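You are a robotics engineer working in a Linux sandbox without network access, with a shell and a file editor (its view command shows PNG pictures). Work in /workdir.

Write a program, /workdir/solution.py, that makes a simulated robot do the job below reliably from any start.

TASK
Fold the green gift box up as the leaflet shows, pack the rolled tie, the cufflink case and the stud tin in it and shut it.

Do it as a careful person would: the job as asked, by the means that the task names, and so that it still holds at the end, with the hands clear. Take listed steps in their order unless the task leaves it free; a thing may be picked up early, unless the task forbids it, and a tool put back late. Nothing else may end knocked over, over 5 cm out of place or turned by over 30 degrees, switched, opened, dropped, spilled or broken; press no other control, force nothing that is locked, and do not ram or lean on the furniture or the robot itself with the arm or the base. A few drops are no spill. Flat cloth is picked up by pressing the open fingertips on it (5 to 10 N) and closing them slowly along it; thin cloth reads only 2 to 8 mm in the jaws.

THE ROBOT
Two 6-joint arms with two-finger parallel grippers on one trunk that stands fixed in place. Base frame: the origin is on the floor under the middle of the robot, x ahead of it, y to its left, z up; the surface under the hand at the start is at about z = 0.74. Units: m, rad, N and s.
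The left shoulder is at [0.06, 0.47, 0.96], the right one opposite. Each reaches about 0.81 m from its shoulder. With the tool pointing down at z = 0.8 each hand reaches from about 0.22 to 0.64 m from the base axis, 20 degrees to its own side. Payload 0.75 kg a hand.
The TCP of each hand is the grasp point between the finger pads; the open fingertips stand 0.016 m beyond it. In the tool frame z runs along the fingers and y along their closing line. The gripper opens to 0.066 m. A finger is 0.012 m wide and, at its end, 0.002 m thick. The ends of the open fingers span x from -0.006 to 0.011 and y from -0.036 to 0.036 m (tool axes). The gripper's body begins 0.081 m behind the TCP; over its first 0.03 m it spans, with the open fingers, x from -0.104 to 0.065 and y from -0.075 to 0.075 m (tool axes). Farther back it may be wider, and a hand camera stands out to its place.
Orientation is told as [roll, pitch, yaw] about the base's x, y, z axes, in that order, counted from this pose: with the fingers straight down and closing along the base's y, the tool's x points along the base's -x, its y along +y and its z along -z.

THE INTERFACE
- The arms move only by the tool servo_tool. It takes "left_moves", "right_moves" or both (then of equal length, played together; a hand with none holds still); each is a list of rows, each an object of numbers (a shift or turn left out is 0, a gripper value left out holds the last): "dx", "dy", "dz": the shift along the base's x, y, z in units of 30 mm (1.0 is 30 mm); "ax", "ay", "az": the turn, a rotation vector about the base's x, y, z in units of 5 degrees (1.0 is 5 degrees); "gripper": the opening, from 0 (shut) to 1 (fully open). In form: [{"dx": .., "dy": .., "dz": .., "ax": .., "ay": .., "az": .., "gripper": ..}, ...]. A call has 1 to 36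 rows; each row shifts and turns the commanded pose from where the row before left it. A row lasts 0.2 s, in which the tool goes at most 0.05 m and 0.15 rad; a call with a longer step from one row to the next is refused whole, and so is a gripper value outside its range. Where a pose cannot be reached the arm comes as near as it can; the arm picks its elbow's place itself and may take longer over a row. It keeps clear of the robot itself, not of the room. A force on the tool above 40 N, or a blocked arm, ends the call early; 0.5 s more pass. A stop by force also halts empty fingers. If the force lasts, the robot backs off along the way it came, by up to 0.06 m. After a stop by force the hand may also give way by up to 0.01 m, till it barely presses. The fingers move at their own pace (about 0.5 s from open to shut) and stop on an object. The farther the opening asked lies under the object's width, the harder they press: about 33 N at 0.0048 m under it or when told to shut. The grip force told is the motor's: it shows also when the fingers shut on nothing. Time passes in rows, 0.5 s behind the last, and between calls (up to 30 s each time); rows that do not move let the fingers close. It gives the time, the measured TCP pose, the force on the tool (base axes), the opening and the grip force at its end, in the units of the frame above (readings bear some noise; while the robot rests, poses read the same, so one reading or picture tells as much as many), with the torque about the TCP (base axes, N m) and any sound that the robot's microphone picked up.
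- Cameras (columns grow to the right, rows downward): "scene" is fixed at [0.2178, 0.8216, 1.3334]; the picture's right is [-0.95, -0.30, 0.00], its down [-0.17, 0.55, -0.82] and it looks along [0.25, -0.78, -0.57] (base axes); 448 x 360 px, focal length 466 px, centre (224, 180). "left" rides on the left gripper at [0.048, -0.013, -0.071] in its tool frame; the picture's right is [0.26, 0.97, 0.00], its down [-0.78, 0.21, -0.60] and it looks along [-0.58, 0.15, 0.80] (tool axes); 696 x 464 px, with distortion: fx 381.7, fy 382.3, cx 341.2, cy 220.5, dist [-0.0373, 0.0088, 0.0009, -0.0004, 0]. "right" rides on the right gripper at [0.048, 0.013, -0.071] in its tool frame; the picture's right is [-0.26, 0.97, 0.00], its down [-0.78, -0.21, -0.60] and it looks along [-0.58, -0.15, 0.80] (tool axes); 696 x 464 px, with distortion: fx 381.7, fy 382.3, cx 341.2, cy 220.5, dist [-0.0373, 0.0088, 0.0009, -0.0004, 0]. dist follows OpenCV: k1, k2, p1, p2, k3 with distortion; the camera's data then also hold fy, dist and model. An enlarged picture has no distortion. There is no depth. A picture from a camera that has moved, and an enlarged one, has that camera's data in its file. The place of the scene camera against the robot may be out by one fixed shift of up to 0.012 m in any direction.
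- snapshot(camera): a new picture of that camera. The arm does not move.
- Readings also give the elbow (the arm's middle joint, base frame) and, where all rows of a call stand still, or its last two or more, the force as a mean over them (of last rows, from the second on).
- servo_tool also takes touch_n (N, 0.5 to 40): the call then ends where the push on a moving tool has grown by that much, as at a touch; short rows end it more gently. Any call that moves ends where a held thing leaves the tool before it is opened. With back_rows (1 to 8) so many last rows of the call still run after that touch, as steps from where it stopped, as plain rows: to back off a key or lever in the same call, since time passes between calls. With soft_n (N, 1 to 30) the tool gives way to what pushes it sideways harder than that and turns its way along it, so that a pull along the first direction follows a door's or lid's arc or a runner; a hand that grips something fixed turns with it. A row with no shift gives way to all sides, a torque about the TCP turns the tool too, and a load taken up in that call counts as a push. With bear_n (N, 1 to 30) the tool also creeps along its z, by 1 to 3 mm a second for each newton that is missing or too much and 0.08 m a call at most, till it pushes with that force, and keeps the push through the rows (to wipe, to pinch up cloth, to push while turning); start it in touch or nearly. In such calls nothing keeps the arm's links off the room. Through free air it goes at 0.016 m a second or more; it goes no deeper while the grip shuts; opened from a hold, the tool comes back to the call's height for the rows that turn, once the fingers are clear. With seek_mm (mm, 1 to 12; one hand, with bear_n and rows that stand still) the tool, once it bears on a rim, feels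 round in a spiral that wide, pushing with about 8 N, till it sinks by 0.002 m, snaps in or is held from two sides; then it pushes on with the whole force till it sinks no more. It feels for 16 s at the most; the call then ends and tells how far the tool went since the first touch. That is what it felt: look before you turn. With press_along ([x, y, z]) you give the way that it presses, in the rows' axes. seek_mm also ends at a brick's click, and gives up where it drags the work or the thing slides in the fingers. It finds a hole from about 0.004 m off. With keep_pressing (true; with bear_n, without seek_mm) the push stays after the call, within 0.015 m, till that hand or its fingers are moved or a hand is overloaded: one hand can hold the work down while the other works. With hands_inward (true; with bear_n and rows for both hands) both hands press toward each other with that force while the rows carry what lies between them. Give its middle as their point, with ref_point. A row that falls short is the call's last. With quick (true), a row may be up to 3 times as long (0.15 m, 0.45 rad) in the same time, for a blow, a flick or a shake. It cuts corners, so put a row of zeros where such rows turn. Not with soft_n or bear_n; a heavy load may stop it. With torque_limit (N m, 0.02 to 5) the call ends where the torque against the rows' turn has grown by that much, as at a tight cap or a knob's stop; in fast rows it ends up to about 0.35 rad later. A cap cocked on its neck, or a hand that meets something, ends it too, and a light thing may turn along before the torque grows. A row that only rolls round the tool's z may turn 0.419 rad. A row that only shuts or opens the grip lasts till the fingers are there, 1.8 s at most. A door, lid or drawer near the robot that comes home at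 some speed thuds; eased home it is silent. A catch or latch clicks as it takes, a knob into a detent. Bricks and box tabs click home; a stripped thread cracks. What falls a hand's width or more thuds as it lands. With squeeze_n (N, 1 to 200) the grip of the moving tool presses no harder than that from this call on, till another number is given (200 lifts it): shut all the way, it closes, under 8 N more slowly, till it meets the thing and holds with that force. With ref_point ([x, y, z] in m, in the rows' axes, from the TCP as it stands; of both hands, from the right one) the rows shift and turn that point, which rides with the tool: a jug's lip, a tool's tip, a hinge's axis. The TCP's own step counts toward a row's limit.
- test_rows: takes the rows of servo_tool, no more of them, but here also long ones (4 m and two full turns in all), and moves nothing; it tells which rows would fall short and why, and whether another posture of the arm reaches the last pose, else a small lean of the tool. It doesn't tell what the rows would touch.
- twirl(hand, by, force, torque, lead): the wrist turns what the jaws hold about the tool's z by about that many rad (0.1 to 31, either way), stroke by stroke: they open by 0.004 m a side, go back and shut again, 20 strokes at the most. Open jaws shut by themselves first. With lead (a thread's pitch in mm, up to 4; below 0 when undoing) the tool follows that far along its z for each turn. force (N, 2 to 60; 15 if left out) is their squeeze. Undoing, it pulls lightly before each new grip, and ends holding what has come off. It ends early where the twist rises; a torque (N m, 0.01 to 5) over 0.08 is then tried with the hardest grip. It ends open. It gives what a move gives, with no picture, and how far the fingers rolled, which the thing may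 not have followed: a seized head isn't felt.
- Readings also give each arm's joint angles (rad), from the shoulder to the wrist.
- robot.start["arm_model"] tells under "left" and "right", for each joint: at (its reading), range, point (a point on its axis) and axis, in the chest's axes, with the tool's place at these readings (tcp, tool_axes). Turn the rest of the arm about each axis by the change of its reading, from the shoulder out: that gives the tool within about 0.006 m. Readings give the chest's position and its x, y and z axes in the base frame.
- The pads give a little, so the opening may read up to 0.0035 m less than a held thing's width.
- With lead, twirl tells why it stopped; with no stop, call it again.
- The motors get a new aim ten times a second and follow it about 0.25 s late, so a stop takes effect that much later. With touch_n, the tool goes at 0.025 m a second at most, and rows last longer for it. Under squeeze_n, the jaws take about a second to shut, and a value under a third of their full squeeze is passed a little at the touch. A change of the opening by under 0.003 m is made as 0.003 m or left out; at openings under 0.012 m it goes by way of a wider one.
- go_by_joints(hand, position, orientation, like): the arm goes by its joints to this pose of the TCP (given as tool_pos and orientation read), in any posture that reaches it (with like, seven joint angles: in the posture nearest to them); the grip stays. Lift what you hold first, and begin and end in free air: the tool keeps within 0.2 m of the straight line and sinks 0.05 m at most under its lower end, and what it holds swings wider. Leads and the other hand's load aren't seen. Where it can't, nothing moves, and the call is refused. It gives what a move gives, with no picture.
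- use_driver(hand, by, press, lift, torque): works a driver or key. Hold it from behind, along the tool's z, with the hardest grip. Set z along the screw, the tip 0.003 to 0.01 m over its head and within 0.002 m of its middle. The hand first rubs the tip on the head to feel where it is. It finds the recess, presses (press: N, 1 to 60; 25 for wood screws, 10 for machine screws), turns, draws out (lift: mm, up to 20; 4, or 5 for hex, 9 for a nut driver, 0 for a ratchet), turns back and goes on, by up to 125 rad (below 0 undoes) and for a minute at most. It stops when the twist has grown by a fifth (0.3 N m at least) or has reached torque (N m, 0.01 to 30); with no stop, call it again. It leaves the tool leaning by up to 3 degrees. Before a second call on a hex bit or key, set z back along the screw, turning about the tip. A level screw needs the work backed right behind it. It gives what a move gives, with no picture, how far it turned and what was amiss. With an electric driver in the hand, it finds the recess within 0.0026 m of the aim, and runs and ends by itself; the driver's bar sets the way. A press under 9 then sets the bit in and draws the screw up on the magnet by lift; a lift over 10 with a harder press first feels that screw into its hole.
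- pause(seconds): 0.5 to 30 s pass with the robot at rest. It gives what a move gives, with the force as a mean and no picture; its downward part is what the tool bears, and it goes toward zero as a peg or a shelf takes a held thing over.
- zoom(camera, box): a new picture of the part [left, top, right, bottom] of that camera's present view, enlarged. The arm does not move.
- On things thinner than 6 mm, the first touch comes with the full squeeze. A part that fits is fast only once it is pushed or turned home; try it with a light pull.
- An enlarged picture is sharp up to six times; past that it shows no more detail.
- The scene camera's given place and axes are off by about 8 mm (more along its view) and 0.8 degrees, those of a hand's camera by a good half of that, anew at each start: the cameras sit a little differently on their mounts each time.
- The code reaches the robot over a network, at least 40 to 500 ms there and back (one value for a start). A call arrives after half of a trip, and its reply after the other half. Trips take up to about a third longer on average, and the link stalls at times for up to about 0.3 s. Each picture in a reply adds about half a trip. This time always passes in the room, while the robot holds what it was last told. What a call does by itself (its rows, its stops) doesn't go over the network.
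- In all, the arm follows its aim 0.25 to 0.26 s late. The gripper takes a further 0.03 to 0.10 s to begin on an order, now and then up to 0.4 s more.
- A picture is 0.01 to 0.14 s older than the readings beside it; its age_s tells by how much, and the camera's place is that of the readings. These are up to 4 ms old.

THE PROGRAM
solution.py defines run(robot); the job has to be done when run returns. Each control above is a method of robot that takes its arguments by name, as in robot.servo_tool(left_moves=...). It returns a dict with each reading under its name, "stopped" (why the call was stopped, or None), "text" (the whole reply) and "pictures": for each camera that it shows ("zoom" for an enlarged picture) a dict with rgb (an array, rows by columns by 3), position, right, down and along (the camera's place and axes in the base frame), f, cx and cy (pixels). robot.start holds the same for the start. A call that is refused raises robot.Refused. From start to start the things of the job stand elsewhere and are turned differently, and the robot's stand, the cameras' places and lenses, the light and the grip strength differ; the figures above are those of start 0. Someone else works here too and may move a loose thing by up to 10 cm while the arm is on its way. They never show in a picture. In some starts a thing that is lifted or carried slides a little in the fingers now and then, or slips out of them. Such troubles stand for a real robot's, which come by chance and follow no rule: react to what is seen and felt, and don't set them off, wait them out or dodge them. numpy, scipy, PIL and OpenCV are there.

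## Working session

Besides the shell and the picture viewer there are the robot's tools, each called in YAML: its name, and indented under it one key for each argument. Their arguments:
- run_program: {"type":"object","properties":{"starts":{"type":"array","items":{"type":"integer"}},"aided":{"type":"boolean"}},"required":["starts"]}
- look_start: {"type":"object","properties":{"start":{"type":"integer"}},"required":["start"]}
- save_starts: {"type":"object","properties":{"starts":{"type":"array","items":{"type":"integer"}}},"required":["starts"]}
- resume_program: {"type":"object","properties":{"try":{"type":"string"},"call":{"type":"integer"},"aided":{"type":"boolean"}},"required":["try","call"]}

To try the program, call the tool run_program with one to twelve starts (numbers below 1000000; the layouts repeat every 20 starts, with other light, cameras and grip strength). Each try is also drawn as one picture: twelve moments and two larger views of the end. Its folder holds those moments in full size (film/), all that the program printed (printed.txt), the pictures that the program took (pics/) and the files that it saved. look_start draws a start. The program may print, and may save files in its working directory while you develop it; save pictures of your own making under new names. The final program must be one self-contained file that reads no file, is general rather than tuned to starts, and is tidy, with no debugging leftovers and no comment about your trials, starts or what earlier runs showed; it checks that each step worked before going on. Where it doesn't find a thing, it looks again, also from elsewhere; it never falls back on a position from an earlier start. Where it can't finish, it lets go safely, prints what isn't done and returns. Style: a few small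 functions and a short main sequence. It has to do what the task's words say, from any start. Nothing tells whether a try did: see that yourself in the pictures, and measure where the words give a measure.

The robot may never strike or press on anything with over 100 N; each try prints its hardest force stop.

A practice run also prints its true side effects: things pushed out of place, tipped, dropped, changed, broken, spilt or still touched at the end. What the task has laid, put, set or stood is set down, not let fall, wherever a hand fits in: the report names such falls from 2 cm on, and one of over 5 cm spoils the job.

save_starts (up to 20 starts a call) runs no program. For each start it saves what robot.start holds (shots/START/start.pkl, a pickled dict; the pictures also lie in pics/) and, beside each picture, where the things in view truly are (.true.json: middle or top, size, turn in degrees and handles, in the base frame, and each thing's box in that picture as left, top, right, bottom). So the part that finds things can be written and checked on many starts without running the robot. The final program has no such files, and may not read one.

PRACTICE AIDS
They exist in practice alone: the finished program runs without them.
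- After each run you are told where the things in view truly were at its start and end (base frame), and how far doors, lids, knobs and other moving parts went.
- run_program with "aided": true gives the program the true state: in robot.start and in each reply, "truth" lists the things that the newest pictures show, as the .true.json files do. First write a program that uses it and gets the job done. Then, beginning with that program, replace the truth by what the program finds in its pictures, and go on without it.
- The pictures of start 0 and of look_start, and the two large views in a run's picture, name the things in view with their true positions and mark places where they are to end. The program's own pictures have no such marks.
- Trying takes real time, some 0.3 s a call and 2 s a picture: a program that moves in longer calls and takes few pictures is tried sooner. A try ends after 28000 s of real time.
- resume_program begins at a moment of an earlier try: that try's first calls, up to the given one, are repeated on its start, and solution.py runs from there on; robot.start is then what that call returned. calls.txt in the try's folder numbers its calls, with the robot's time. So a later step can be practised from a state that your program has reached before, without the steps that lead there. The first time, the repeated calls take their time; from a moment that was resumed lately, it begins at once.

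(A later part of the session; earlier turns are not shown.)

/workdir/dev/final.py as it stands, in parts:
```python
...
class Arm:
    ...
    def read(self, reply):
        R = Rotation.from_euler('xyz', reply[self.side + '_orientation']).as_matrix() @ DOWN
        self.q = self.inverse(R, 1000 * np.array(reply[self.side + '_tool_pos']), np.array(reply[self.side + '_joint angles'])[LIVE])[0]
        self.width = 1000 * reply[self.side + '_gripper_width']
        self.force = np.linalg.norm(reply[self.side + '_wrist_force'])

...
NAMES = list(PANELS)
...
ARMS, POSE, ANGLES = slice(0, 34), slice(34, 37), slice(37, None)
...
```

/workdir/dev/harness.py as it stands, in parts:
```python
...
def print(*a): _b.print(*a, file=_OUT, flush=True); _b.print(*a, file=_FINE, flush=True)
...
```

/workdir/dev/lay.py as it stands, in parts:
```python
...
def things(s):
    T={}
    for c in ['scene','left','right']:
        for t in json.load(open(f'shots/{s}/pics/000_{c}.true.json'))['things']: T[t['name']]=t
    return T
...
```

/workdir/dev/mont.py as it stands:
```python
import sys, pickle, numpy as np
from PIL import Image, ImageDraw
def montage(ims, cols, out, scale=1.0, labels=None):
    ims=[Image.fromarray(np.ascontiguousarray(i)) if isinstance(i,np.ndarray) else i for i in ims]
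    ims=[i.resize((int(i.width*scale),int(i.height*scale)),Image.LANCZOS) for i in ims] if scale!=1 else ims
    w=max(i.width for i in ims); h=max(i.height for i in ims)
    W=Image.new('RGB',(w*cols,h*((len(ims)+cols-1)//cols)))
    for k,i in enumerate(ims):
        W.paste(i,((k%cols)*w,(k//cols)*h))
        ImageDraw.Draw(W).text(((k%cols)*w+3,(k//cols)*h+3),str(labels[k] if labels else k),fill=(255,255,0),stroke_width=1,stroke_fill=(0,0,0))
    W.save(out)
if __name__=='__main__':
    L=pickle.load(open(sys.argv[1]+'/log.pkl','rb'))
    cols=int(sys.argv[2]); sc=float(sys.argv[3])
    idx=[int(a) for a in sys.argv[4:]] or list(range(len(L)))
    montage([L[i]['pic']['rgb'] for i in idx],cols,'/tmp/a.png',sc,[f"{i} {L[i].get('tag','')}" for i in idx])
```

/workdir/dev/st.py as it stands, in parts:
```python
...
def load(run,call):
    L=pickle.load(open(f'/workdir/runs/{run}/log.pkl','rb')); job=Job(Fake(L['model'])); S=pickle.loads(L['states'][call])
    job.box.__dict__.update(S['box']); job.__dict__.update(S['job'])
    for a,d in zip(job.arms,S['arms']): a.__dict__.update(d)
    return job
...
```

```bash
cd /workdir; diff dev/src_073/i_walls.py dev/src/i_walls.py; cat dev/src/g_things.py dev/src/e_things.py
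```

```text
110a111
>     job.stand_aside(job.left)
112,114c113,115
<         if job.clicks < clicks + 2:
<             job.approach(arm, tips(hand(Y), (u, -77.5, 58), 0))
<             job.land(arm, tips(hand(Y), (u, -77, 52), 0), 23, squeeze_n=10)
---
>         if u == 0 or job.clicks < clicks + 2:
>             job.approach(arm, tips(hand(-X), (u, -78, 58), 0))
>             job.land(arm, tips(hand(-X), (u, -78, 52), 0), 23, squeeze_n=10)
# ---------------------------------------------------------------- handling the things

SURVEY = [(330, -250), (540, -240), (330, -30), (540, -20), (400, 200)]
PARKING = [np.array([x, -290, TABLE]) for x in range(320, 551, 10)]


def note_things(job, photos, least=0.68):
    """Notes where the things show in the pictures; gives those that do."""
    seen = []
    for thing in THINGS:
        fit, foot, yaw = max((find_thing(thing, photo, job.box.camera(photo)) for photo in photos), key=lambda found: found[0])
        if fit > least:
            job.places[thing.name] = foot, yaw
            seen.append(thing)
    return seen


def stretch(job, point):
    return np.hypot(*(point - job.right.points[1])[:2])


def peer(job, x, y):
    """A picture of a spot of the table from close above."""
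    arm, target = job.right, np.array([x, y, TABLE])
    way = -arm.inward(target)
    back = max(90, stretch(job, target) - 500)
    job.aim(arm, target - way * back + UP * 280, bearing(X, way), target)
    return job.photo(arm)


def spot(job, thing):
    """Where a thing is, seen from close above: first where it last was, then all over the table."""
    job.stand_aside(job.left)
    last = [job.places[thing.name][0][:2]] if thing.name in job.places else []
    for target in last + SURVEY:
        for _ in range(3):
            if thing not in note_things(job, [peer(job, *target)]):
                break
            aimed, target = target, job.places[thing.name][0][:2]
            if np.linalg.norm(target - aimed) < 35:
                return job.places[thing.name]
    raise Trouble(f'the {thing.name} was not found')


def room(job, thing, point):
    """How far a point is from the other things and from the box's walls."""
    rim = job.box.rim()
    walls = rim[rim[:, 2] > 30] - job.box.axes.T @ (point - job.box.at(0, 0, 0))
    return min([np.hypot(*(point - job.places[other.name][0])[:2]) - np.hypot(*other.outline[0])
                for other in THINGS if other is not thing and other.name in job.places] + [np.hypot(*walls.T[:2]).min(initial=999)])


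def grasps(job, thing, leaning):
    """The hand's axes for taking a thing, the most upright and least crowded first."""
    arm, (foot, yaw) = job.right, job.places[thing.name]
    inward, found = arm.inward(foot), []
    turns = [(yaw + 90 + askew + flip, askew) for askew in (0, -12, 12, -24, 24) for flip in (0, 180)]
    for heading, askew in turns if thing is CASE else [(heading, 0) for heading in range(0, 360, 15)]:
        closing = about(UP, heading) @ X
        behind = np.cross(UP, closing)
        crowded = max(0, 22 - min(room(job, thing, foot + closing * 40 * side) for side in (-1, 1)))
        for lean, tilt in [(lean, tilt) for lean in (0, 15, 25, 35, -20, -35) for tilt in (0, 10)] if leaning else [(0, 0)]:
            R = about(behind, -tilt * np.sign(closing @ inward)) @ hand(closing, behind, lean)
            cramped = max(0, 230 + min(30, 45 * abs(closing[0])) + 70 * R[0, 2] - foot[0])  # by the robot's own stand
            cost = abs(askew) / 20 + abs(lean) / 25 + tilt / 4 + crowded / 3 + cramped / 4 - behind @ inward / 4
            found.append((cost, R, behind @ inward))
    return [R for _, R, facing in sorted(found, key=lambda grasp: grasp[0]) if facing > -0.3]


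def plan_move(job, thing, goal, closing, height, leaning):
    """Waypoints from a thing to a goal, low but for the last part, that leave the jaws closing along a line;
    None where the arm has no such way."""
    arm, foot = job.right, job.places[thing.name][0]
    there, here = arm.inward(goal), arm.inward(foot)
    freed = foot + (here * 15 if foot[0] > 300 else X * 25) * leaning
    before = goal + (foot - goal) * (min(1, 200 / np.linalg.norm(foot - goal)) if height > 45 else 0.5)
    for R in grasps(job, thing, leaning):
        spin = bearing(R[:, 0], here) + bearing(here, there) + (bearing(there, closing) + 180) % 180 - 90
        path = [tips(about(UP, spin * share) @ R, point + UP * (z + 7), 0) for point, z, share in (
            (foot, 0, 0), (foot, 12, 0), (freed, 42, 0), (before, 42, 0.5), (before, height, 0.7), (goal, height, 1), (goal, 0, 1))]
        if arm.reaches(*path):
            return path


def move_thing(job, thing, path):
    """Picks a thing up, carries it along a path and sets it down; where the way is barred it puts it back."""
    arm, (R, p, _) = job.right, path[0]
    job.reach(arm, R, p - R[:, 2] * 50, OPEN)
    job.follow(arm, [(R, p, OPEN)], pace=6)
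    if arm.pose()[1][2] > p[2] + 9:
        raise Trouble(f'the fingers met something above the {thing.name}')
    job.clasp(arm, 0, squeeze_n=12)
    if abs(arm.width - thing.width) > 9:
        raise Trouble(f'the jaws missed the {thing.name}')
    try:
        job.follow(arm, path[1:-1], pace=12)
    except Trouble:
        if arm.width > 15:
            job.follow(arm, [(R, np.r_[path[2][1][:2], max(path[2][1][2], arm.pose()[1][2])], 0), path[0]])
        raise
    job.follow(arm, path[-1:], pace=6, push=-UP * 2)
    job.clasp(arm, min(OPEN, thing.width + 12))
    job.places[thing.name] = path[-1][1] + path[-1][0][:, 2] * TIP - UP * 7, 0
    job.rise(arm)


def is_parked(job, thing):
    return job.places[thing.name][0][1] < -260 and stretch(job, job.places[thing.name][0]) < 560


def park(job, thing):
    """Sets a thing down out of the folding's way, where the upright hand can fetch it."""
    spot(job, thing)
    goal = max(PARKING, key=lambda place: min(room(job, thing, place), 62) + place[0] / 100)
    path = plan_move(job, thing, goal, Y, 42, leaning=True)
    if path is None:
        raise Trouble(f'the {thing.name} is out of reach')
    move_thing(job, thing, path)
    spot(job, thing)


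def clear_the_table(job):
    for thing in THINGS:
        if thing.name not in job.places:
            spot(job, thing)
    for thing in sorted(THINGS, key=lambda thing: -stretch(job, job.places[thing.name][0])):
        job.persist(f'set the {thing.name} aside', lambda: is_parked(job, thing), lambda: park(job, thing))
# ---------------------------------------------------------------- seeing the things

def ring(radius):
    return [(radius * cos(a), radius * sin(a)) for a in range(0, 360, 20)]


Thing = namedtuple('Thing', 'name outline width height colour berth closing')
TIE = Thing('rolled tie', ring(25), 50, 34, lambda r, g, b, k: (r > 1.12 * k * g + 0.04) & (b > 0.85 * g), (-42, 15), Y)
CASE = Thing('cufflink case', mirrored([(29, -22), (31, -20), (31, 20), (29, 22)]), 44, 26,
             lambda r, g, b, k: (b > 1.08 * k * np.maximum(r, g) + 0.005) & (r < 0.5), (42, 18), Y)
TIN = Thing('stud tin', ring(23), 46, 22, lambda r, g, b, k: (b * k < 0.78 * g) & (r > g) & (r > 0.3), (-2, -34), X)
THINGS = TIE, CASE, TIN


def overlap(a, b):
    common = cv2.intersectConvexConvex(a, b)[0]
    return common / (cv2.contourArea(a) + cv2.contourArea(b) - common)


def patches(thing, photo):
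    """The outlines of what has a thing's colour, judged both leniently and strictly."""
    for strictness in 1, 1.28:
        mask = thing.colour(*np.moveaxis(photo.rgb, 2, 0), strictness).astype(np.uint8)
        mask = cv2.morphologyEx(cv2.morphologyEx(mask, cv2.MORPH_OPEN, np.ones((3, 3))), cv2.MORPH_CLOSE, np.ones((9, 9)))
        yield from cv2.findContours(mask, cv2.RETR_EXTERNAL, cv2.CHAIN_APPROX_SIMPLE)[0]


def find_thing(thing, photo, camera):
    """The patch of the thing's colour that has its shape best: (how well, the middle of its foot, its yaw)."""
    body = np.array([(x, y, z) for x, y in thing.outline for z in (0, thing.height)])
    best = 0, None, None
    for patch in patches(thing, photo):
        seen = cv2.convexHull(patch).astype(np.float32)
        if cv2.contourArea(seen) < 300:
            continue
        for yaw in range(0, 180 if thing is CASE else 1, 3):
            foot = ground_under(photo, camera, seen, thing.height / 2)
            if not (150 < foot[0] < 760 and abs(foot[1]) < 560):
                break
            silhouette = lambda: cv2.convexHull(photo.pixels(camera, foot + body @ about(UP, yaw).T).astype(np.float32))
            foot = 2 * foot - ground_under(photo, camera, silhouette(), thing.height / 2)
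            best = max(best, (overlap(seen, silhouette()), foot, yaw), key=lambda found: found[0])
    return best


def ground_under(photo, camera, polygon, height):
    """The spot of the table under the point, at that height, which shows in the middle of a polygon."""
    m = cv2.moments(polygon)
    ray = photo.rays(camera, [[m['m10'] / m['m00'], m['m01'] / m['m00']]])[0]
    return camera[1] + ray * (TABLE + height - camera[1][2]) / min(ray[2], -1e-3) - UP * height
```

```bash
cd /workdir; cat dev/src/d_sight.py; ls start0/pics; ls runs | tail -15
```

```text
# ---------------------------------------------------------------- seeing the box

class Photo:
    """An undistorted, white-balanced picture, with the joint angles that it was taken at."""

    def __init__(self, picture, arm=None):
        self.arm, self.q = arm, arm and arm.q
        self.K = np.array([[picture['f'], 0, picture['cx'] - 0.5],
                           [0, picture.get('fy', picture['f']), picture['cy'] - 0.5], [0, 0, 1]])
        rgb = cv2.undistort(np.asarray(picture['rgb']), self.K, np.array(picture.get('dist', np.zeros(5)), float))
        rgb = cv2.GaussianBlur(rgb.astype(np.float32), (0, 0), 0.8)
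        low = rgb.min(2)
        pale = (low > 0.7 * np.percentile(low, 98)) & (low > 0.6 * rgb.max(2))
        self.rgb = rgb / np.median(rgb[pale] if pale.sum() > 500 else rgb.reshape(-1, 3), 0)
        self.red, self.green = self.rgb[..., 0], self.rgb[..., 1] - self.rgb[..., 0]
        self.card = np.where(self.green > 0.2 * self.red + 0.025, 1, np.where(self.red > 0.4, -1, 0)).astype(np.float32)
        axes = np.array([picture['right'], picture['down'], picture['along']]).T
        self.given = Rotation.from_matrix(axes).as_matrix(), 1000 * np.array(picture['position'])

    def pixels(self, camera, points):
        seen = (points - camera[1]) @ camera[0]
        return (seen / np.maximum(seen[..., 2:], 1.0) @ self.K.T)[..., :2]

    def rays(self, camera, pixels):
        return np.c_[pixels, np.ones(len(pixels))] @ np.linalg.inv(self.K).T @ camera[0].T

    @staticmethod
    def sample(image, pixels):
        return cv2.remap(image, np.clip(pixels, -9, 9999).astype(np.float32), None, cv2.INTER_LINEAR)


def expected_edges(photo, camera, frames, ids):
    """Those of the rim samples where green should end (a step), or where a cut edge should show as a tan line
    on green (a ridge): their ids, pixels, normals away from the green, and whether they are ridges."""
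    points = placed(frames, RIM_PANEL[ids], RIM_POINT[ids])
    px, depth = photo.pixels(camera, points), (points - camera[1]) @ camera[0][:, 2]
    keep = (depth > 30) & (px > 5).all(1) & (px < np.array(photo.red.shape[::-1]) - 6).all(1)
    keep[keep] = cast(frames, camera[1], photo.rays(camera, px[keep]))[0] > depth[keep] - 1
    ids, px, depth = ids[keep], px[keep], depth[keep]
    along = photo.pixels(camera, placed(frames, RIM_PANEL[ids], RIM_POINT[ids] + RIM_ALONG[ids])) - px
    normal = along[:, ::-1] * [1, -1] / (np.linalg.norm(along, axis=1)[:, None] + 1e-9)
    across = np.multiply.outer([-4.5, -0.4, 0.4, 4.5], normal * (photo.K[0, 0] / depth)[:, None])
    a, b, c, d = cast(frames, camera[1], photo.rays(camera, (px + across).reshape(-1, 2)))[1].reshape(4, -1)
    middle = RIM_POINT[ids, 2] == THICK / 2
    side = np.where(middle, a & d & ~b & ~c, (a & b & ~c & ~d).astype(int) - (d & c & ~b & ~a))
    keep = side != 0
    return ids[keep], px[keep], (normal * side[:, None])[keep], middle[keep]


def edge_strength(photo, px, normal, ridge, reach):
    """How clearly each expected edge shows, pixel by pixel from -reach to reach along its normal, and whether
    something dark hides the place."""
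    line = px[:, None] + normal[:, None] * np.arange(-reach - 4.0, reach + 5)[:, None]
    green, red = photo.sample(photo.green, line), photo.sample(photo.red, line)
    k = np.arange(4, 2 * reach + 5)
    step = (green[:, k - 1] + green[:, k - 2] - green[:, k + 1] - green[:, k + 2]) / 2
    step *= (green[:, k - 3] > 0.2 * red[:, k - 3] + 0.025) & (green[:, k + 3] < 0.06) & (red[:, k + 3] > 0.3)
    tint = green / (red + 0.15)
    line = 0.6 * ((tint[:, k - 3] + tint[:, k + 3]) / 2 - tint[:, k]) * (np.minimum(tint[:, k - 4], tint[:, k + 4]) > 0.15)
    hidden = ((red < 0.3) & (tint < 0.15))[:, [reach, reach + 8]].any(1)
    return np.where(ridge[:, None], line, step), hidden


def find_edges(photo, camera, frames, reach):
    """The expected edges that show within reach: (ids, where they show, normals), and the share that shows."""
    ids, px, normal, ridge = expected_edges(photo, camera, frames, np.arange(len(RIM_PANEL)))
    if not len(ids):
        return ids, px, normal, 0
    strength, hidden = edge_strength(photo, px, normal, ridge, reach + 1)
    before, here, after = strength[:, :-2], strength[:, 1:-1], strength[:, 2:]
    peak = (here >= before) & (here > after) & (here > CLEAR_EDGE)
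    shift = np.arange(-reach, reach + 1) + 0.5 * (before - after) / np.minimum(before - 2 * here + after, -1e-9)
    shift = shift[np.arange(len(ids)), np.where(peak, np.abs(shift), np.inf).argmin(1)]
    found = peak.any(1)
    return ids[found], (px + normal * shift[:, None])[found], normal[found], found.sum() / (np.sum(found | ~hidden) + 10)


CLEAR_EDGE = 0.06
ARM_DOUBT = np.tile([0.03] * 6 + [0.009] * 2 + [3.0] * 3 + [0.007] * 3 + [4.0, 4.0, 8.0], 2)
ARMS, POSE, ANGLES = slice(0, 34), slice(34, 37), slice(37, None)
WOBBLE = np.array([0.001] * 3 + [0.3] * 3)


class Sight:
    """What the pictures tell: for each arm its errors and those of its camera's mount, then the
    place of the box (x, y, yaw) and the angles of its creases."""

    def __init__(self, arms):
        self.arms = arms
        self.state = np.zeros(ANGLES.start + len(NAMES))
        self.doubt = np.diag(ARM_DOUBT ** 2)
        self.fixed = {'floor', 'tab-', 'tab+'}

    def __getitem__(self, name):
        return self.state[ANGLES][NAMES.index(name)]

    def __setitem__(self, name, angle):
        self.state[ANGLES][NAMES.index(name)] = angle

    @property
    def axes(self):
        return about(UP, self.state[POSE][2])

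    def at(self, u, v, z):
        return np.array([*self.state[POSE][:2], TABLE]) + self.axes @ [u, v, z]

    def share_of(self, arm):
        return np.arange(ARMS.stop).reshape(2, -1)[self.arms.index(arm)]

    def rim(self):
        """Points along all the card's edges, in the box's frame."""
        return placed(panel_frames(self.state[ANGLES]), RIM_PANEL, RIM_POINT)

    def camera(self, photo, state=None, wobble=np.zeros(6)):
        """Where a picture's camera truly was."""
        if photo.arm is None:
            return photo.given
        errors = (self.state if state is None else state)[self.share_of(photo.arm)]
        (R0, p0), (R1, p1) = photo.arm.chain(photo.q)[:2], photo.arm.chain(photo.q, errors[:11])[:2]
        R, p = R1 @ R0.T @ photo.given[0], p1 + R1 @ R0.T @ (photo.given[1] - p0)
        return R @ turn(errors[11:14] + wobble[:3]), p + R @ (errors[14:] + wobble[3:])

    def view(self, photo, state, wobble=np.zeros(6)):
        """The camera and the panels in the box's frame."""
        (R, p), (x, y, yaw) = self.camera(photo, state, wobble), state[POSE]
        back = about(UP, -yaw)
        return (back @ R, back @ (p - [x, y, TABLE])), panel_frames(state[ANGLES])

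    def locate(self, photos, spans):
        """Tries places of the box round the present one, for the one that lies best on the green."""
        points = placed(panel_frames(self.state[ANGLES]), FACE_PANEL, FACE_POINT)
        grid = [here + np.arange(-span, span + 1, step) for here, span, step in zip(self.state[POSE], spans, (10, 10, 4))]
        places = np.array([(x, y, TABLE) for x in grid[0] for y in grid[1]])
        scores = np.zeros((len(grid[2]), len(places)))
        for photo in photos:
            camera, card = self.camera(photo), cv2.GaussianBlur(photo.card, (0, 0), 3)
            for score, yaw in zip(scores, grid[2]):
                score += photo.sample(card, photo.pixels(camera, places[:, None] + points @ about(UP, yaw).T)).sum(1)
        i, j = np.unravel_index(scores.argmax(), scores.shape)
        self.state[POSE] = *places[j, :2], grid[2][i]

    def search(self, photos, name):
        """Tries angles of a crease, for the one at which the edges beyond it show best."""
        angles, scores = np.r_[self[name], np.arange(-51 if 'ear' in name else 0, 93 if name == 'back' else 125, 3)], []
        ids = np.flatnonzero(np.isin(RIM_PANEL, [NAMES.index(each) for each in offspring(name)]))
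        for self[name] in angles:
            scores.append(self.evidence(photos, ids) - 3 * bool(scores))
        self[name] = angles[np.argmax(scores)]

    def evidence(self, photos, ids=np.arange(len(RIM_PANEL))):
        """The count of the expected edges that show, less those that are missing."""
        total = 0
        for photo in photos:
            _, px, normal, ridge = expected_edges(photo, *self.view(photo, self.state), ids)
            if len(px):
                strength, hidden = edge_strength(photo, px, normal, ridge, 2)
                total += np.sum(np.clip(strength.max(1) / CLEAR_EDGE - 1, -0.8, 1) * ~hidden)
        return total

    def misses(self, photo, state, wobble, edges):
        ids, px, normal, _ = edges
        camera, frames = self.view(photo, state, wobble)
        return ((photo.pixels(camera, placed(frames, RIM_PANEL[ids], RIM_POINT[ids])) - px) * normal).sum(1)

    def fit(self, photos, reaches, calibrate=False):
        """Moves the state till the card's edges lie on those in the pictures; gives the share of them that show."""
        n, bent = len(self.state), [abs(self[name]) > 1.5 for name in NAMES]
        loose = [0 if calibrate or name in self.fixed else 8 if b else 1 for name, b in zip(NAMES, bent)]
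        scale = np.r_[ARM_DOUBT * calibrate, 100, 100, 30, loose, np.tile(WOBBLE, len(photos))]
        start, moved = np.r_[self.state, np.zeros(6 * len(photos))], np.zeros(len(scale))
        prior = np.eye(len(scale))
        prior[ARMS, ARMS] = np.linalg.inv(self.doubt / np.outer(ARM_DOUBT, ARM_DOUBT))
        for reach in reaches:
            prior[n:, n:] = np.eye(len(scale) - n) / max(1, reach / 3) ** 2
            H, slope, shares = prior.copy(), prior @ moved, []
            for i, photo in enumerate(photos):
                now, own = start + moved * scale, slice(n + 6 * i, n + 6 * i + 6)
                edges = find_edges(photo, *self.view(photo, now[:n], now[own]), reach)
                shares.append(edges[3])
                miss, J = self.misses(photo, now[:n], now[own], edges), np.zeros((len(edges[0]), len(scale)))
                for k in np.r_[self.share_of(photo.arm), ARMS.stop:n, own]:
                    if scale[k]:
                        nudged = now + 1e-3 * scale * (np.arange(len(scale)) == k)
                        J[:, k] = (self.misses(photo, nudged[:n], nudged[own], edges) - miss) / 1e-3
                weight = 0.25 / (max(reach / 4, 0.6) ** 2 + miss ** 2)
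                H, slope = H + J.T @ (J * weight[:, None]), slope + J.T @ (weight * miss)
            moved -= np.linalg.solve(H, slope)
        self.state = (start + moved * scale)[:n]
        if calibrate:
            self.doubt = np.linalg.inv(H)[ARMS, ARMS] * np.outer(ARM_DOUBT, ARM_DOUBT)
            for arm in self.arms:
                arm.errors = self.state[self.share_of(arm)][:11]
        return shares
000_left.json
000_left.png
000_right.json
000_right.png
000_scene.json
000_scene.png
073_start35
074_start27
075_start25
076_start24
076_start27
076_start32
076_start36
076_start37
076_start38
076_start39
076_start40
076_start41
076_start42
076_start43
076_start46
```

```bash
cd /workdir; for s in 39 37 36 40; do echo "== $s"; awk '/^nick/{p=1} /^(sweep|drag)/{p=0} p' runs/076_start$s/fine.txt | grep -v ' r \[' | cut -c1-150 | awk '/^nick/{n++} n<=2' | grep -E 'nick|look| l ' | head -30; done
```

```text
== 39
nick side+ t=235
   134 l [122.7  71.7 169.1] [ 83.9 124.7 174.5] w 65.9 F [-11.1   8.1  -1.4] | [334.  54.   0.] 
   135 l [137.8  59.1 107.1] [ 72.4  59.5 115.4] w 65.9 F [-9.3  8.9  1.5] | [334.  54.   0.] 
   136 l [138.4  59.5   7.3] [72.8 59.7 13.8] w 65.9 F [ 2.2 -1.1  2.9] | [334.  54.   0.] 
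   137 l [137.5  60.3  -1.5] [73.  59.7  4.4] w 64.8 F [-6.4  5.3 19.2] | [334.  54.   0.] 
   138 l [134.1  59.6  -1.1] [68.4 58.6  4.8] w 65.9 F [14.8 -5.3  5.4] | [331.  54.   0.] 
   139 l [133.6  59.6   1.5] [78.5 59.2  1.8] w 55.1 F [11.9 -4.9 12. ] | [319.  54.   0.] s+=3
   140 l [133.7  59.4   0.7] [78.6 59.2  1.6] w 55.1 F [-8.5  8.6 22.2] | [319.  54.   0.] s+=2
   141 l [92.  59.1  5.5] [84.6 59.2  2.8] w 7.9 F [ 0.7 -3.4  9.9] | [324.  53.   0.] 
   142 l [88.5 59.4  2. ] [87.8 59.4  2. ] w 0.7 F [-11.5   6.5  11.7] | [338.  49.   1.] 
   143 l [139.5  59.2   7.2] [74.2 61.1  2.5] w 65.5 F [ 4.9 -4.6 -3.6] | [328.  50.   2.] 
   144 l [134.8  55.2  33.3] [69.5 57.9 28.9] w 65.5 F [-1.  -0.2 -5.7] | [328.  50.   2.] 
   145 l [135.2  52.8 115.9] [ 69.9  55.5 111.6] w 65.5 F [-1.2 -0.1 -5.8] | [328.  50.   2.] 
   146 l [ 65.5 141.5 259.3] [112.4 187.2 257.9] w 65.5 F [10.  -8.6  1.2] | [328.  50.   2.] 
   147 l [ 34.9 218.2 310.2] [ 98.9 204.7 306.6] w 65.5 F [ 8.3 -7.1  3. ] | [328.  50.   2.] 
   149 l [ 34.8 218.6 310.2] [ 98.7 205.  306.6] w 65.5 F [ 9.2 -6.3  2.1] | [328.  50.   2.] 
    look 0.89 [152] err [-4.   0.9 -0.6] | [328.  50.   2.]  | 
nick side+ t=375
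   201 l [120.3  72.  173.7] [ 84.9 126.9 178.4] w 65.5 F [-11.2   9.1  -3.1] | [338.  50.   2.] 
   202 l [135.5  59.6 105.9] [ 70.6  60.1 114.4] w 65.5 F [-3.8  4.9  1.8] | [338.  50.   2.] 
   203 l [138.3  61.    6.3] [73.  61.8 12.1] w 65.5 F [ 2.6 -1.   3.1] | [338.  50.   2.] 
   204 l [138.3  60.1  -1.4] [74.2 59.1  4.8] w 64.4 F [-15.5  15.6  14.4] | [338.  50.   2.] 
   205 l [134.4  59.   -1. ] [68.9 58.   5.8] w 65.9 F [14.6 -6.9  6.2] | [330.  49.   2.] 
   206 l [134.1  59.6   1.4] [81.5 59.6  2.1] w 52.6 F [11.6 -6.6 11.3] | [319.  48.   2.] s+=3
   207 l [133.9  59.3   0.6] [81.7 59.5  1.8] w 52.2 F [-9.6 13.  22.9] | [319.  48.   2.] s+=2
   208 l [92.7 59.2  4.3] [88.  59.3  2.7] w 5.0 F [ 2.5 -4.2  3.1] | [325.  48.   2.] 
   209 l [89.7 61.6  1.7] [89.7 61.6  1.7] w 0.0 F [-10.8   7.7   7.8] | [339.  46.   2.] 
   210 l [132.9  60.9   7.7] [67.2 62.2  3.3] w 65.9 F [-2.   0.1 -5.3] | [336.  46.   3.] 
   211 l [134.9  58.5  37.2] [69.2 59.5 32.5] w 65.9 F [-0.2 -0.3 -5.4] | [336.  46.   3.] 
   212 l [136.6  56.4 117.4] [ 70.9  57.2 112.5] w 65.9 F [-0.7  0.4 -4.7] | [336.  46.   3.] 
== 37
nick side+ t=241
   125 l [124.6  83.8 170.2] [ 84.1 135.7 175.6] w 66.0 F [-10.4   9.4  -1.2] | [331.  44.  -3.] 
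   126 l [143.3  69.9 106.5] [ 77.8  69.  114.5] w 66.0 F [-10.9  10.4   0.1] | [331.  44.  -3.] 
   127 l [142.1  68.6   7.2] [76.4 67.3 13.9] w 66.0 F [ 0.8 -0.9  3.7] | [331.  44.  -3.] 
   128 l [140.8  69.1  -1. ] [76.8 67.9  5. ] w 64.3 F [-10.9   8.7  19.3] | [331.  44.  -3.] 
   129 l [138.6  68.9  -0.5] [72.9 66.7  5.6] w 66.0 F [16.5 -6.9  6.1] | [325.  44.  -3.] 
   130 l [138.8  68.7   1.7] [76.9 67.3  2.3] w 62.0 F [15.  -7.7 12. ] | [319.  44.  -3.] s+=3
   131 l [138.5  68.6   1.8] [76.6 67.3  2.3] w 61.9 F [11.6 -4.8 12.7] | [319.  44.  -3.] s+=3
   132 l [87.5 67.7  5.6] [80.6 67.7  3.2] w 7.3 F [ 1.  -5.   7.1] | [323.  43.  -3.] 
   133 l [83.  69.4  2.5] [83.  69.4  2.5] w 0.0 F [-11.3   6.6  10.2] | [337.  39.  -3.] 
   134 l [131.5  69.1   8.9] [65.7 68.9  4.3] w 66.0 F [-2.6  3.3 -3.2] | [330.  40.  -2.] 
   135 l [128.2  66.8  32. ] [62.4 67.1 27.6] w 66.0 F [ 1.5  0.3 -5.6] | [330.  40.  -2.] 
   136 l [129.3  64.7 115.8] [ 63.4  65.6 111.4] w 66.0 F [ 0.3  0.2 -5.9] | [330.  40.  -2.] 
   137 l [ 55.  149.8 260.9] [ 99.4 198.6 259.4] w 66.0 F [ 6.8 -6.4 -0.2] | [330.  40.  -2.] 
   138 l [ 19.7 224.3 311.8] [ 85.  216.  307.7] w 66.0 F [ 7.7 -6.8  1.3] | [330.  40.  -2.] 
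   140 l [ 19.4 225.3 312.5] [ 84.7 216.6 308.5] w 66.0 F [10.  -6.8  3.5] | [330.  40.  -2.] 
    look 0.89 [143] err [1.9 7.3 1.3] | [330.  40.  -2.]  | 
nick side+ t=363
   178 l [126.9  79.9 174.1] [ 90.7 134.6 181.3] w 66.0 F [-9.2 10.9 -0.7] | [324.  41.   2.] 
   179 l [141.6  68.7 108.5] [ 76.3  67.8 117.5] w 66.0 F [-10.4  11.7   1. ] | [324.  41.   2.] 
   180 l [142.7  70.2   7.6] [77.  69.  13.3] w 66.0 F [ 1.7 -1.5  3.8] | [324.  41.   2.] 
   181 l [143.1  68.6  -0.7] [79.3 66.7  5.4] w 64.1 F [-15.2  17.1  18.8] | [324.  41.   2.] 
   182 l [139.5  68.   -0.6] [73.8 65.7  5.4] w 66.0 F [12.6 -3.5  6. ] | [319.  40.   2.] 
   183 l [138.8  68.2   1.6] [78.5 66.4  2.4] w 60.4 F [13.2 -6.3 12.8] | [312.  39.   2.] s+=3
   184 l [139.4  66.4   2.2] [94.  65.6  2.5] w 45.4 F [-4.5 11.   7.5] | [302.  37.   2.] s+=1
   185 l [106.2  65.1   2.6] [106.2  65.1   2.6] w 0.0 F [  8.2 -11.8   3.8] | [300.  37.   2.] 
   186 l [107.1  65.3   2.2] [107.1  65.3   2.2] w 0.0 F [-9.5  7.1  9.4] | [310.  36.   3.] 
   187 l [164.1  63.3   7.6] [98.2 64.7  3.2] w 66.0 F [-2.1  3.  -3.7] | [297.  35.   5.] 
   188 l [153.3  64.   26.2] [87.4 66.2 22.6] w 66.0 F [  8.6 -11.1  -5.6] | [297.  35.   5.] 
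   189 l [154.5  58.6 117.8] [ 88.6  61.1 114.5] w 66.0 F [-1.1 -0.4 -6.5] | [297.  35.   5.] 
== 36
nick side+ t=254
   122 l [124.2  69.  174.4] [ 88.9 124.5 179.4] w 66.0 F [-10.    9.8  -2.8] | [328.  52.   4.] 
   123 l [137.5  56.8 107.9] [ 72.   56.9 116.4] w 66.0 F [-6.7  6.7  1.4] | [328.  52.   4.] 
   124 l [136.6  58.2   6.3] [70.9 59.  12.9] w 66.0 F [ 2.1 -2.   3.8] | [328.  52.   4.] 
   125 l [139.   57.1   0.3] [74.3 56.8  6.1] w 65.0 F [-12.5  13.8  17.2] | [328.  52.   4.] 
   126 l [136.8  57.5   0.9] [71.1 57.3  6.8] w 66.0 F [15.4 -7.6  5.7] | [321.  51.   4.] 
   127 l [136.5  57.    3. ] [80.  57.3  3.2] w 56.5 F [12.7 -6.  12.6] | [313.  51.   4.] s+=3
   128 l [136.5  56.9   2.5] [80.  57.2  3.1] w 56.5 F [-3.2  7.4 24.6] | [313.  51.   4.] s+=3
   129 l [108.2  57.3  13.3] [83.3 57.8  4.1] w 26.5 F [ 1.  -0.4  7.6] | [313.  50.   4.] s+=5
   130 l [88.8 57.6  3.2] [88.8 57.6  3.2] w 0.0 F [-10.    7.6   9.6] | [332.  48.   5.] s+=5
   131 l [141.7  54.9   9.5] [76.2 57.4  4.6] w 65.8 F [-1.8  3.3 -4. ] | [321.  48.   6.] s+=5
   132 l [135.5  53.2  31.9] [70.  56.2 27.4] w 65.8 F [ 1.1 -0.1 -6.1] | [321.  48.   6.] s+=5
   133 l [136.6  50.9 117. ] [ 71.1  54.2 112.4] w 65.8 F [-0.3  0.  -6.8] | [321.  48.   6.] s+=5
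   134 l [ 75.6 132.2 256.4] [123.1 177.8 255.7] w 65.8 F [ 5.  -5.1 -1.5] | [321.  48.   6.] s+=5
   135 l [ 49.6 212.3 311.2] [112.8 194.2 308. ] w 65.8 F [ 9.9 -9.1  3.2] | [321.  48.   6.] s+=5
   137 l [ 49.2 212.9 311.5] [112.3 194.7 308.1] w 65.8 F [ 8.7 -6.9  1.4] | [321.  48.   6.] s+=5
    look 0.87 [140] err [-3.3 -0.  -0.6] | [321.  48.   6.] s+=5 | 
== 40
nick side+ t=343
   168 l [126.   69.7 174.6] [ 90.7 125.4 178.6] w 66.0 F [-8.3  8.7 -2.3] | [322.  56.   3.] 
   169 l [139.5  59.8 106.4] [ 73.9  60.3 114. ] w 66.0 F [-9.1  9.8  1. ] | [322.  56.   3.] 
   170 l [146.2  59.8   5.2] [80.5 59.7 11.7] w 66.0 F [ 1.2 -1.2  4.5] | [322.  56.   3.] 
   171 l [145.4  60.9   0.2] [80.2 60.2  5.7] w 65.4 F [ 1.6  0.4 18.4] | [322.  56.   3.] 
   172 l [140.4  59.3   0.8] [74.7 58.2  6.5] w 66.0 F [12.3 -2.8  6. ] | [316.  55.   3.] 
   173 l [140.1  59.3   3.3] [81.3 59.4  3.3] w 58.8 F [13.3 -5.8 11.8] | [307.  54.   3.] s+=3
   174 l [140.   59.1   2.9] [81.2 59.2  3.3] w 58.8 F [-4.4  9.7 21.3] | [307.  54.   3.] s+=3
   175 l [105.7  58.9  11.4] [85.8 59.3  4. ] w 21.2 F [ 3.1 -3.1  5.8] | [308.  54.   3.] s+=5
   176 l [91.  58.9  3.1] [91.  58.9  3.1] w 0.0 F [-10.6   7.7  10.4] | [324.  50.   4.] s+=5
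   177 l [144.5  57.2   8.5] [79.2 59.4  3.6] w 65.6 F [ 2.5 -3.5 -4.9] | [312.  50.   5.] s+=5
   178 l [145.   57.7  36.4] [79.6 59.7 31.5] w 65.6 F [ 0.  -0.7 -6.5] | [312.  50.   5.] s+=5
   179 l [147.9  55.5 118.1] [ 82.5  57.5 112.9] w 65.6 F [ 0.2 -0.1 -6. ] | [312.  50.   5.] s+=5
   180 l [ 80.5 135.2 253.4] [127.  181.4 252.6] w 65.6 F [ 9.9 -8.3  0.9] | [312.  50.   5.] s+=5
   181 l [ 53.2 215.5 310.2] [116.5 198.5 307. ] w 65.6 F [ 9.  -7.4  3.6] | [312.  50.   5.] s+=5
   183 l [ 52.7 216.  310.2] [116.  198.9 306.8] w 65.6 F [ 8.8 -7.5  2.8] | [312.  50.   5.] s+=5
    look 0.85 [186] err [ 1.5  0.1 -0.6] | [312.  50.   5.] s+=5 | 
```

```bash
cd /workdir; cat dev/lay.py | head -30; cat dev/clear.py; python3 - <<'E'
import sys; sys.path.insert(0,'dev')
from lay import things
for n in range(20):
    T={**things(n+20),**things(n)}
    l=T.get('box leaflet'); 
    print(n, l and (l['centre'],l.get('size'),l.get('yaw')))
E
```

```text
import sys, json, pickle, numpy as np, cv2
sys.path.insert(0,'dev')
from card import PANELS
from top import topview
from mont import montage
def things(s):
    T={}
    for c in ['scene','left','right']:
        for t in json.load(open(f'shots/{s}/pics/000_{c}.true.json'))['things']: T[t['name']]=t
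    return T
if __name__=='__main__':
    P=np.load('dev/true_poses.npy'); ims=[]; res=0.003
    px=lambda x,y:(int((0.6-y)/res),int((0.85-x)/res))
    for s in range(20):
        S=pickle.load(open(f'shots/{s}/start.pkl','rb')); im=topview(S['pictures']['scene'],0.74,res).copy(); T=things(s)
        a=P[s][2]; R=np.array([[np.cos(a),-np.sin(a)],[np.sin(a),np.cos(a)]])
        for p in PANELS.values():
            cv2.polylines(im,[np.array([px(*(R@np.array(q)/1000+P[s][:2])) for q in p[3]])],True,(255,0,255),1)
        for n,c in (('rolled tie',(255,0,0)),('cufflink case',(0,0,255)),('stud tin',(255,200,0))):
            if n in T: cv2.circle(im,px(*T[n]['centre'][:2]),9,c,2)
        if 'box leaflet' in T:
            t=T['box leaflet']; cv2.polylines(im,[cv2.boxPoints((px(*t['centre'][:2]),(t['size'][1]/res,t['size'][0]/res),-t['yaw'])).astype(int)],True,(0,255,255),1)
        cv2.line(im,px(.18,.6),px(.18,-.6),(255,255,255),1)
        for x in (.3,.4,.5,.6):
            for y in (-.2,0,.2,.4): cv2.circle(im,px(x,y),1,(255,0,0),-1)
        ims.append(im[20:260,:360])
        print(s,np.round(P[s][:2],2),round(np.degrees(a)),[T[n]['centre'][:2] if n in T else None for n in ('rolled tie','cufflink case','stud tin')],(T['box leaflet']['centre'][:2],T['box leaflet']['yaw']) if 'box leaflet' in T else None)
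    montage(ims,5,'/tmp/a.png')
"""dev: clearances of the hands (point clouds)"""
import numpy as np
from scipy.spatial import cKDTree
from card import PANELS, NAMES, panel_frames, SLABS
def box(x0,x1,y0,y1,s0,s1,d=7):
    g=[np.linspace(a,b,int(abs(b-a)/d)+2) for a,b in ((x0,x1),(y0,y1),(16-s0,16-s1))]
    P=np.stack(np.meshgrid(*g),-1).reshape(-1,3); return P[((P==P.min(0))|(P==P.max(0))).any(1)]
BODY={'rail':box(-20,20,-75,75,90,112),'cam':box(20,65,-22,22,90,110),'d405':box(-104,-50,-21,21,113,147),'body':box(-35,35,-35,35,112,230,10)}
def cloud(w,s0=0):
    F=[]
    for s in np.arange(s0,88,6.):
        k=min(s,68)/68
        for x in np.linspace(-5.5-21.5*k,5.5+24.5*k,5):
            for y in (w/2+5*(s>62),w/2+1.5+23*min(s,55)/55): F+=[(x,y,16-s),(x,-y,16-s)]
    parts={'finger':np.array(F),**BODY}
    return np.vstack(list(parts.values())),np.concatenate([[k]*len(v) for k,v in parts.items()])
def card_gap(P,angles,skip=()):
    fr=panel_frames([angles.get(n,0) for n in NAMES]); best=(1e9,'',0)
    for n,(N,off) in zip(NAMES,SLABS):
        if n in skip: continue
        R,t=fr[n]; d=(((P-t)@R)@N.T-off).max(1); i=d.argmin()
        if d[i]<best[0]: best=(d[i],n,i)
    return best
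def report(poses,o,B,angles,skip=()):
    """poses: side -> (R,p,w)"""
    out={}; W={}
    for side,(R,p,w) in poses.items():
        P,L=cloud(w,42); P=P@R.T+p; W[side]=P,L
        d,n,i=card_gap((P-o)@B,angles,skip); out[side[0]+'-card']=(d,f'{L[i]}/{n}')
        d=np.maximum(P[:,0]-180,P[:,2]-833); i=d.argmin(); out[side[0]+'-plate']=(d[i],L[i])
        foot=np.where(P[:,1]>-95,np.minimum(488+0.21*(P[:,1]+85),np.where(P[:,1]>50,512-0.05*(P[:,1]-60),1e3)),1e3)
        d=foot+0.6*(P[:,2]-740)-P[:,0]; i=d.argmin(); out[side[0]+'-leaf']=(d[i],L[i])
    d,j=cKDTree(W['left'][0]).query(W['right'][0]); i=d.argmin(); out['hands']=(d[i],f"{W['left'][1][j[i]]}/{W['right'][1][i]}")
    return out
0 None
1 None
2 None
3 ([0.602, 0.266, 0.873], [0.42, 0.193, 0.265], -87.0)
4 None
5 None
6 None
7 ([0.632, 0.147, 0.873], [0.42, 0.193, 0.265], -97.0)
8 ([0.673, 0.247, 0.873], [0.42, 0.193, 0.265], -82.0)
9 None
10 ([0.662, 0.074, 0.873], [0.42, 0.193, 0.265], -104.0)
11 ([0.626, 0.1, 0.873], [0.42, 0.193, 0.265], -102.0)
12 None
13 None
14 None
15 None
16 None
17 None
18 None
19 None
```

```bash
cd /workdir; python3 - <<'E'
import pickle,glob,re,sys
sys.path.insert(0,'dev'); import final
from final import NAMES, ANGLES
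TR={'side-':'left side','side+':'right side','wing-':'left lid wing','wing+':'right lid wing','flap':'lid flap','back':'back wall'}
import collections
R=collections.defaultdict(list)
for d in sorted(glob.glob('runs/076_*')+glob.glob('runs/073_*')):
    L={l['call']:l for l in pickle.load(open(d+'/log.pkl','rb'))['looks']}
    lines=open(d+'/out.txt').read().split('\n'); name=None
    for l in lines:
        m=re.match(r'(nick|lever|hoist) (\S*)',l)
        if m: name=m[2] if m[1]!='hoist' else 'back'
        m=re.match(r'\s+look \S+ \[(\d+)\]',l)
        if m and name:
            k=L[int(m[1])]; R[name].append('%.0f/%.0f'%(k['after'][ANGLES][NAMES.index(name)],k['T'][TR[name]]['now'])); name=None
for k,v in R.items(): print(k,*v)
E
cat runs/076_start36/out.txt | cut -c1-170 | awk '/^lift_front/{p=1} p' | head -50
```

```text
side+ 5/4 3/2 5/4 7/5 5/4 4/4 0/0 5/4 1/3 3/3 5/5 4/4 6/5 2/2 3/3 6/5 -0/0 0/0 6/6 5/4 -0/0 -0/0 -0/0 0/0 -0/0 10/10 5/5 2/4 4/4 3/3 6/5
side- 13/13 13/13 14/14 11/12 14/13 12/12 12/12 11/11 12/12 12/13 12/13 12/12 13/14 12/13 13/13 12/12 12/12 13/13 12/12 13/13 12/12 12/12 13/13
wing+ 10/9 11/10 9/8 9/8 10/9 10/9 10/9 10/9 10/9 11/10 12/11 10/9 9/8 9/8 10/9 10/8 9/8 10/9 12/10 12/10 11/10 10/9
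wing- 12/12 13/12 13/13 12/12 12/11 11/11 14/12 11/10 12/12 12/11 12/10 13/12 13/12 12/12 10/10 13/12 11/9 11/11 13/13 10/10 11/12 13/12
flap 10/12 12/12 6/8 12/13 11/12 11/12 12/12 12/12 11/12 10/12 10/12 9/10 10/11 9/10 8/11 9/10 9/12 8/11 11/12 8/10 10/11 8/11 9/10
back 14/15 13/14 13/14 15/15 14/15 14/15 15/15 15/16 14/15 13/14 13/15 13/13 0/15 17/18 15/15 14/14 15/15 12/13 15/17 14/15 13/14 14/15 14/15
lift_front  t=860
    look 0.91 [398] err [-2.8 -0.   0.1] | [351.   5.   0.] s-=82 s+=77 fe-=78 fe+=81 be-=77 be+=78 F=1 w-=1 | 
lift_front  t=930
    look 0.92 [428] err [-2.8  0.2 -0.2] | [351.   7.   1.] s-=82 s+=77 fe-=78 fe+=81 be-=77 be+=78 T=6 I=-2 w-=1 | T~1
lift_front  t=1001
    look 0.90 [458] err [-3.2 -0.5  0.2] | [351.  10.   1.] s-=80 s+=77 fe-=78 fe+=81 be-=77 be+=78 F=41 T=10 I=1 w-=1 | 
break_top  t=1072
    look 0.90 [479] err [-2.8 -0.4  0.3] | [350.  11.   1.] s-=80 s+=77 fe-=78 fe+=81 be-=77 be+=78 F=22 T=39 I=1 w-=1 | 
lock_front  t=1127
    look 0.92 [550] err [-3.2 -0.3  0.2] | [349.  22.   2.] s-=90 s+=88 fe-=90 fe+=90 be-=77 be+=78 F=90 T=75 I=104 w-=1 | T~90 I~99
lock_front  t=1282
  .. call 582 right  heard: click, click
    look 0.92 [591] err [-3.3 -0.  -0.5] | [349.  30.   3.] s-=90 s+=89 fe-=90 fe+=90 be-=77 be+=78 F=90 T=80 I=98 w-=1 | T~90
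slide (364, -80, 4) t=1373
    look 0.94 [603] err [-3.7 -0.7  0.2] | [365. -81.   4.] s-=90 s+=89 fe-=90 fe+=90 be-=77 be+=78 F=90 T=80 I=99 w-=1 | 
lever wing+ t=1410
    look 0.93 [624] err [-3.4  0.1 -0.7] | [368. -83.   5.] s-=91 s+=89 fe-=90 fe+=90 be-=77 be+=78 F=90 T=80 I=99 w-=1 w+=8 | 
sweep wing+ t=1456
    look 0.87 [658] err [-3.6 -0.3 -0.1] | [368. -84.   6.] s-=91 s+=89 fe-=90 fe+=90 be-=77 be+=78 F=90 T=80 I=99 w-=1 w+=96 | 
slide (378, -80, -3) t=1534
    look 0.89 [670] err [-3.5 -0.5 -0.2] | [385. -77.  -2.] s-=91 s+=89 fe-=90 fe+=90 be-=77 be+=78 F=90 T=79 I=100 w-=1 w+=96 | 
lever wing- t=1561
    look 0.91 [691] err [-3.  -0.3  0.2] | [384. -73.  -3.] s-=91 s+=90 fe-=90 fe+=90 be-=77 be+=78 F=90 T=79 I=100 w-=12 w+=96 | 
sweep wing- t=1608
    look 0.88 [725] err [-3.  -0.6  0.2] | [381. -77.  -4.] s-=91 s+=90 fe-=90 fe+=90 be-=77 be+=78 F=90 T=79 I=100 w-=93 w+=96 | 
lever flap t=1688
    look 0.91 [746] err [-3.3 -0.6  0.1] | [378. -80.  -4.] s-=90 s+=90 fe-=90 fe+=90 be-=77 be+=78 F=90 T=79 I=100 w-=93 w+=96 fl=11 | fl~8
sweep flap t=1740
    look 0.92 [774] err [-3.9 -1.3 -0.3] | [377. -84.  -4.] s-=90 s+=90 fe-=90 fe+=90 be-=77 be+=78 F=90 T=79 I=100 w-=93 w+=96 fl=55 | 
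raise_back_wall  t=1801
press_ear back ear- t=1801
    look 0.90 [797] err [-3.2 -0.5 -0.2] | [376. -84.  -4.] s-=90 s+=90 fe-=90 fe+=90 be-=97 be+=78 F=90 T=80 I=100 w-=93 w+=96 fl=55 | 
press_ear back ear+ t=1866
slide (338, -25, 0) t=1866
    look 0.91 [809] err [-3.4 -0.2 -0.4] | [347. -25.   0.] s-=90 s+=90 fe-=90 fe+=90 be-=97 be+=78 F=90 T=79 I=100 w-=93 w+=96 fl=55 | 
    look 0.90 [832] err [-3.6 -0.2 -0.1] | [348. -23.   0.] s-=90 s+=92 fe-=90 fe+=90 be-=97 be+=96 F=90 T=79 I=100 w-=93 w+=96 fl=55 | 
hoist  t=1957
    look 0.91 [855] err [-3.2 -0.8 -0. ] | [347. -21.   1.] s-=90 s+=92 fe-=90 fe+=90 be-=97 be+=96 F=90 T=79 I=100 B=15 L=-1 w-=93 w+=92 fl=55 | 
stand_back_wall  t=2010
    look 0.90 [881] err [-2.9 -1.   0.3] | [347. -24.   0.] s-=90 s+=92 fe-=90 fe+=90 be-=97 be+=96 F=90 T=79 I=100 B=30 w-=93 w+=92 fl=55 | B~28 L~3
pack  t=2083
put_in rolled tie t=2083
    spot rolled tie [885] [ 391.4 -343.9] 0 err [-1.6  0.1]  z 0.757 tilt 0
    look 0.88 [901] err [-3.1 -0.2  0.3] | [347. -24.   0.] s-=90 s+=92 fe-=90 fe+=90 be-=97 be+=96 F=90 T=79 I=100 B=30 w-=93 w+=92 fl=55 | B~27 L~4
    spot rolled tie [905] [304.1  -9.6] 0 err [-0.9  4.4]  z 0.76 tilt 0
put_in cufflink case t=2150
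    spot cufflink case [909] [ 319.1 -294.8] 3 err [-2.9 -0.8] 2 z 0.753 tilt 0
    look 0.86 [924] err [-3.3 -0.5  0.2] | [347. -24.   0.] s-=90 s+=92 fe-=90 fe+=90 be-=97 be+=96 F=90 T=79 I=100 B=30 w-=93 w+=92 fl=55 | B~27 L~4
    spot cufflink case [928] [384.3  -6.1] 0 err [-2.7  0.9] 1 z 0.756 tilt 0
put_in stud tin t=2210
```

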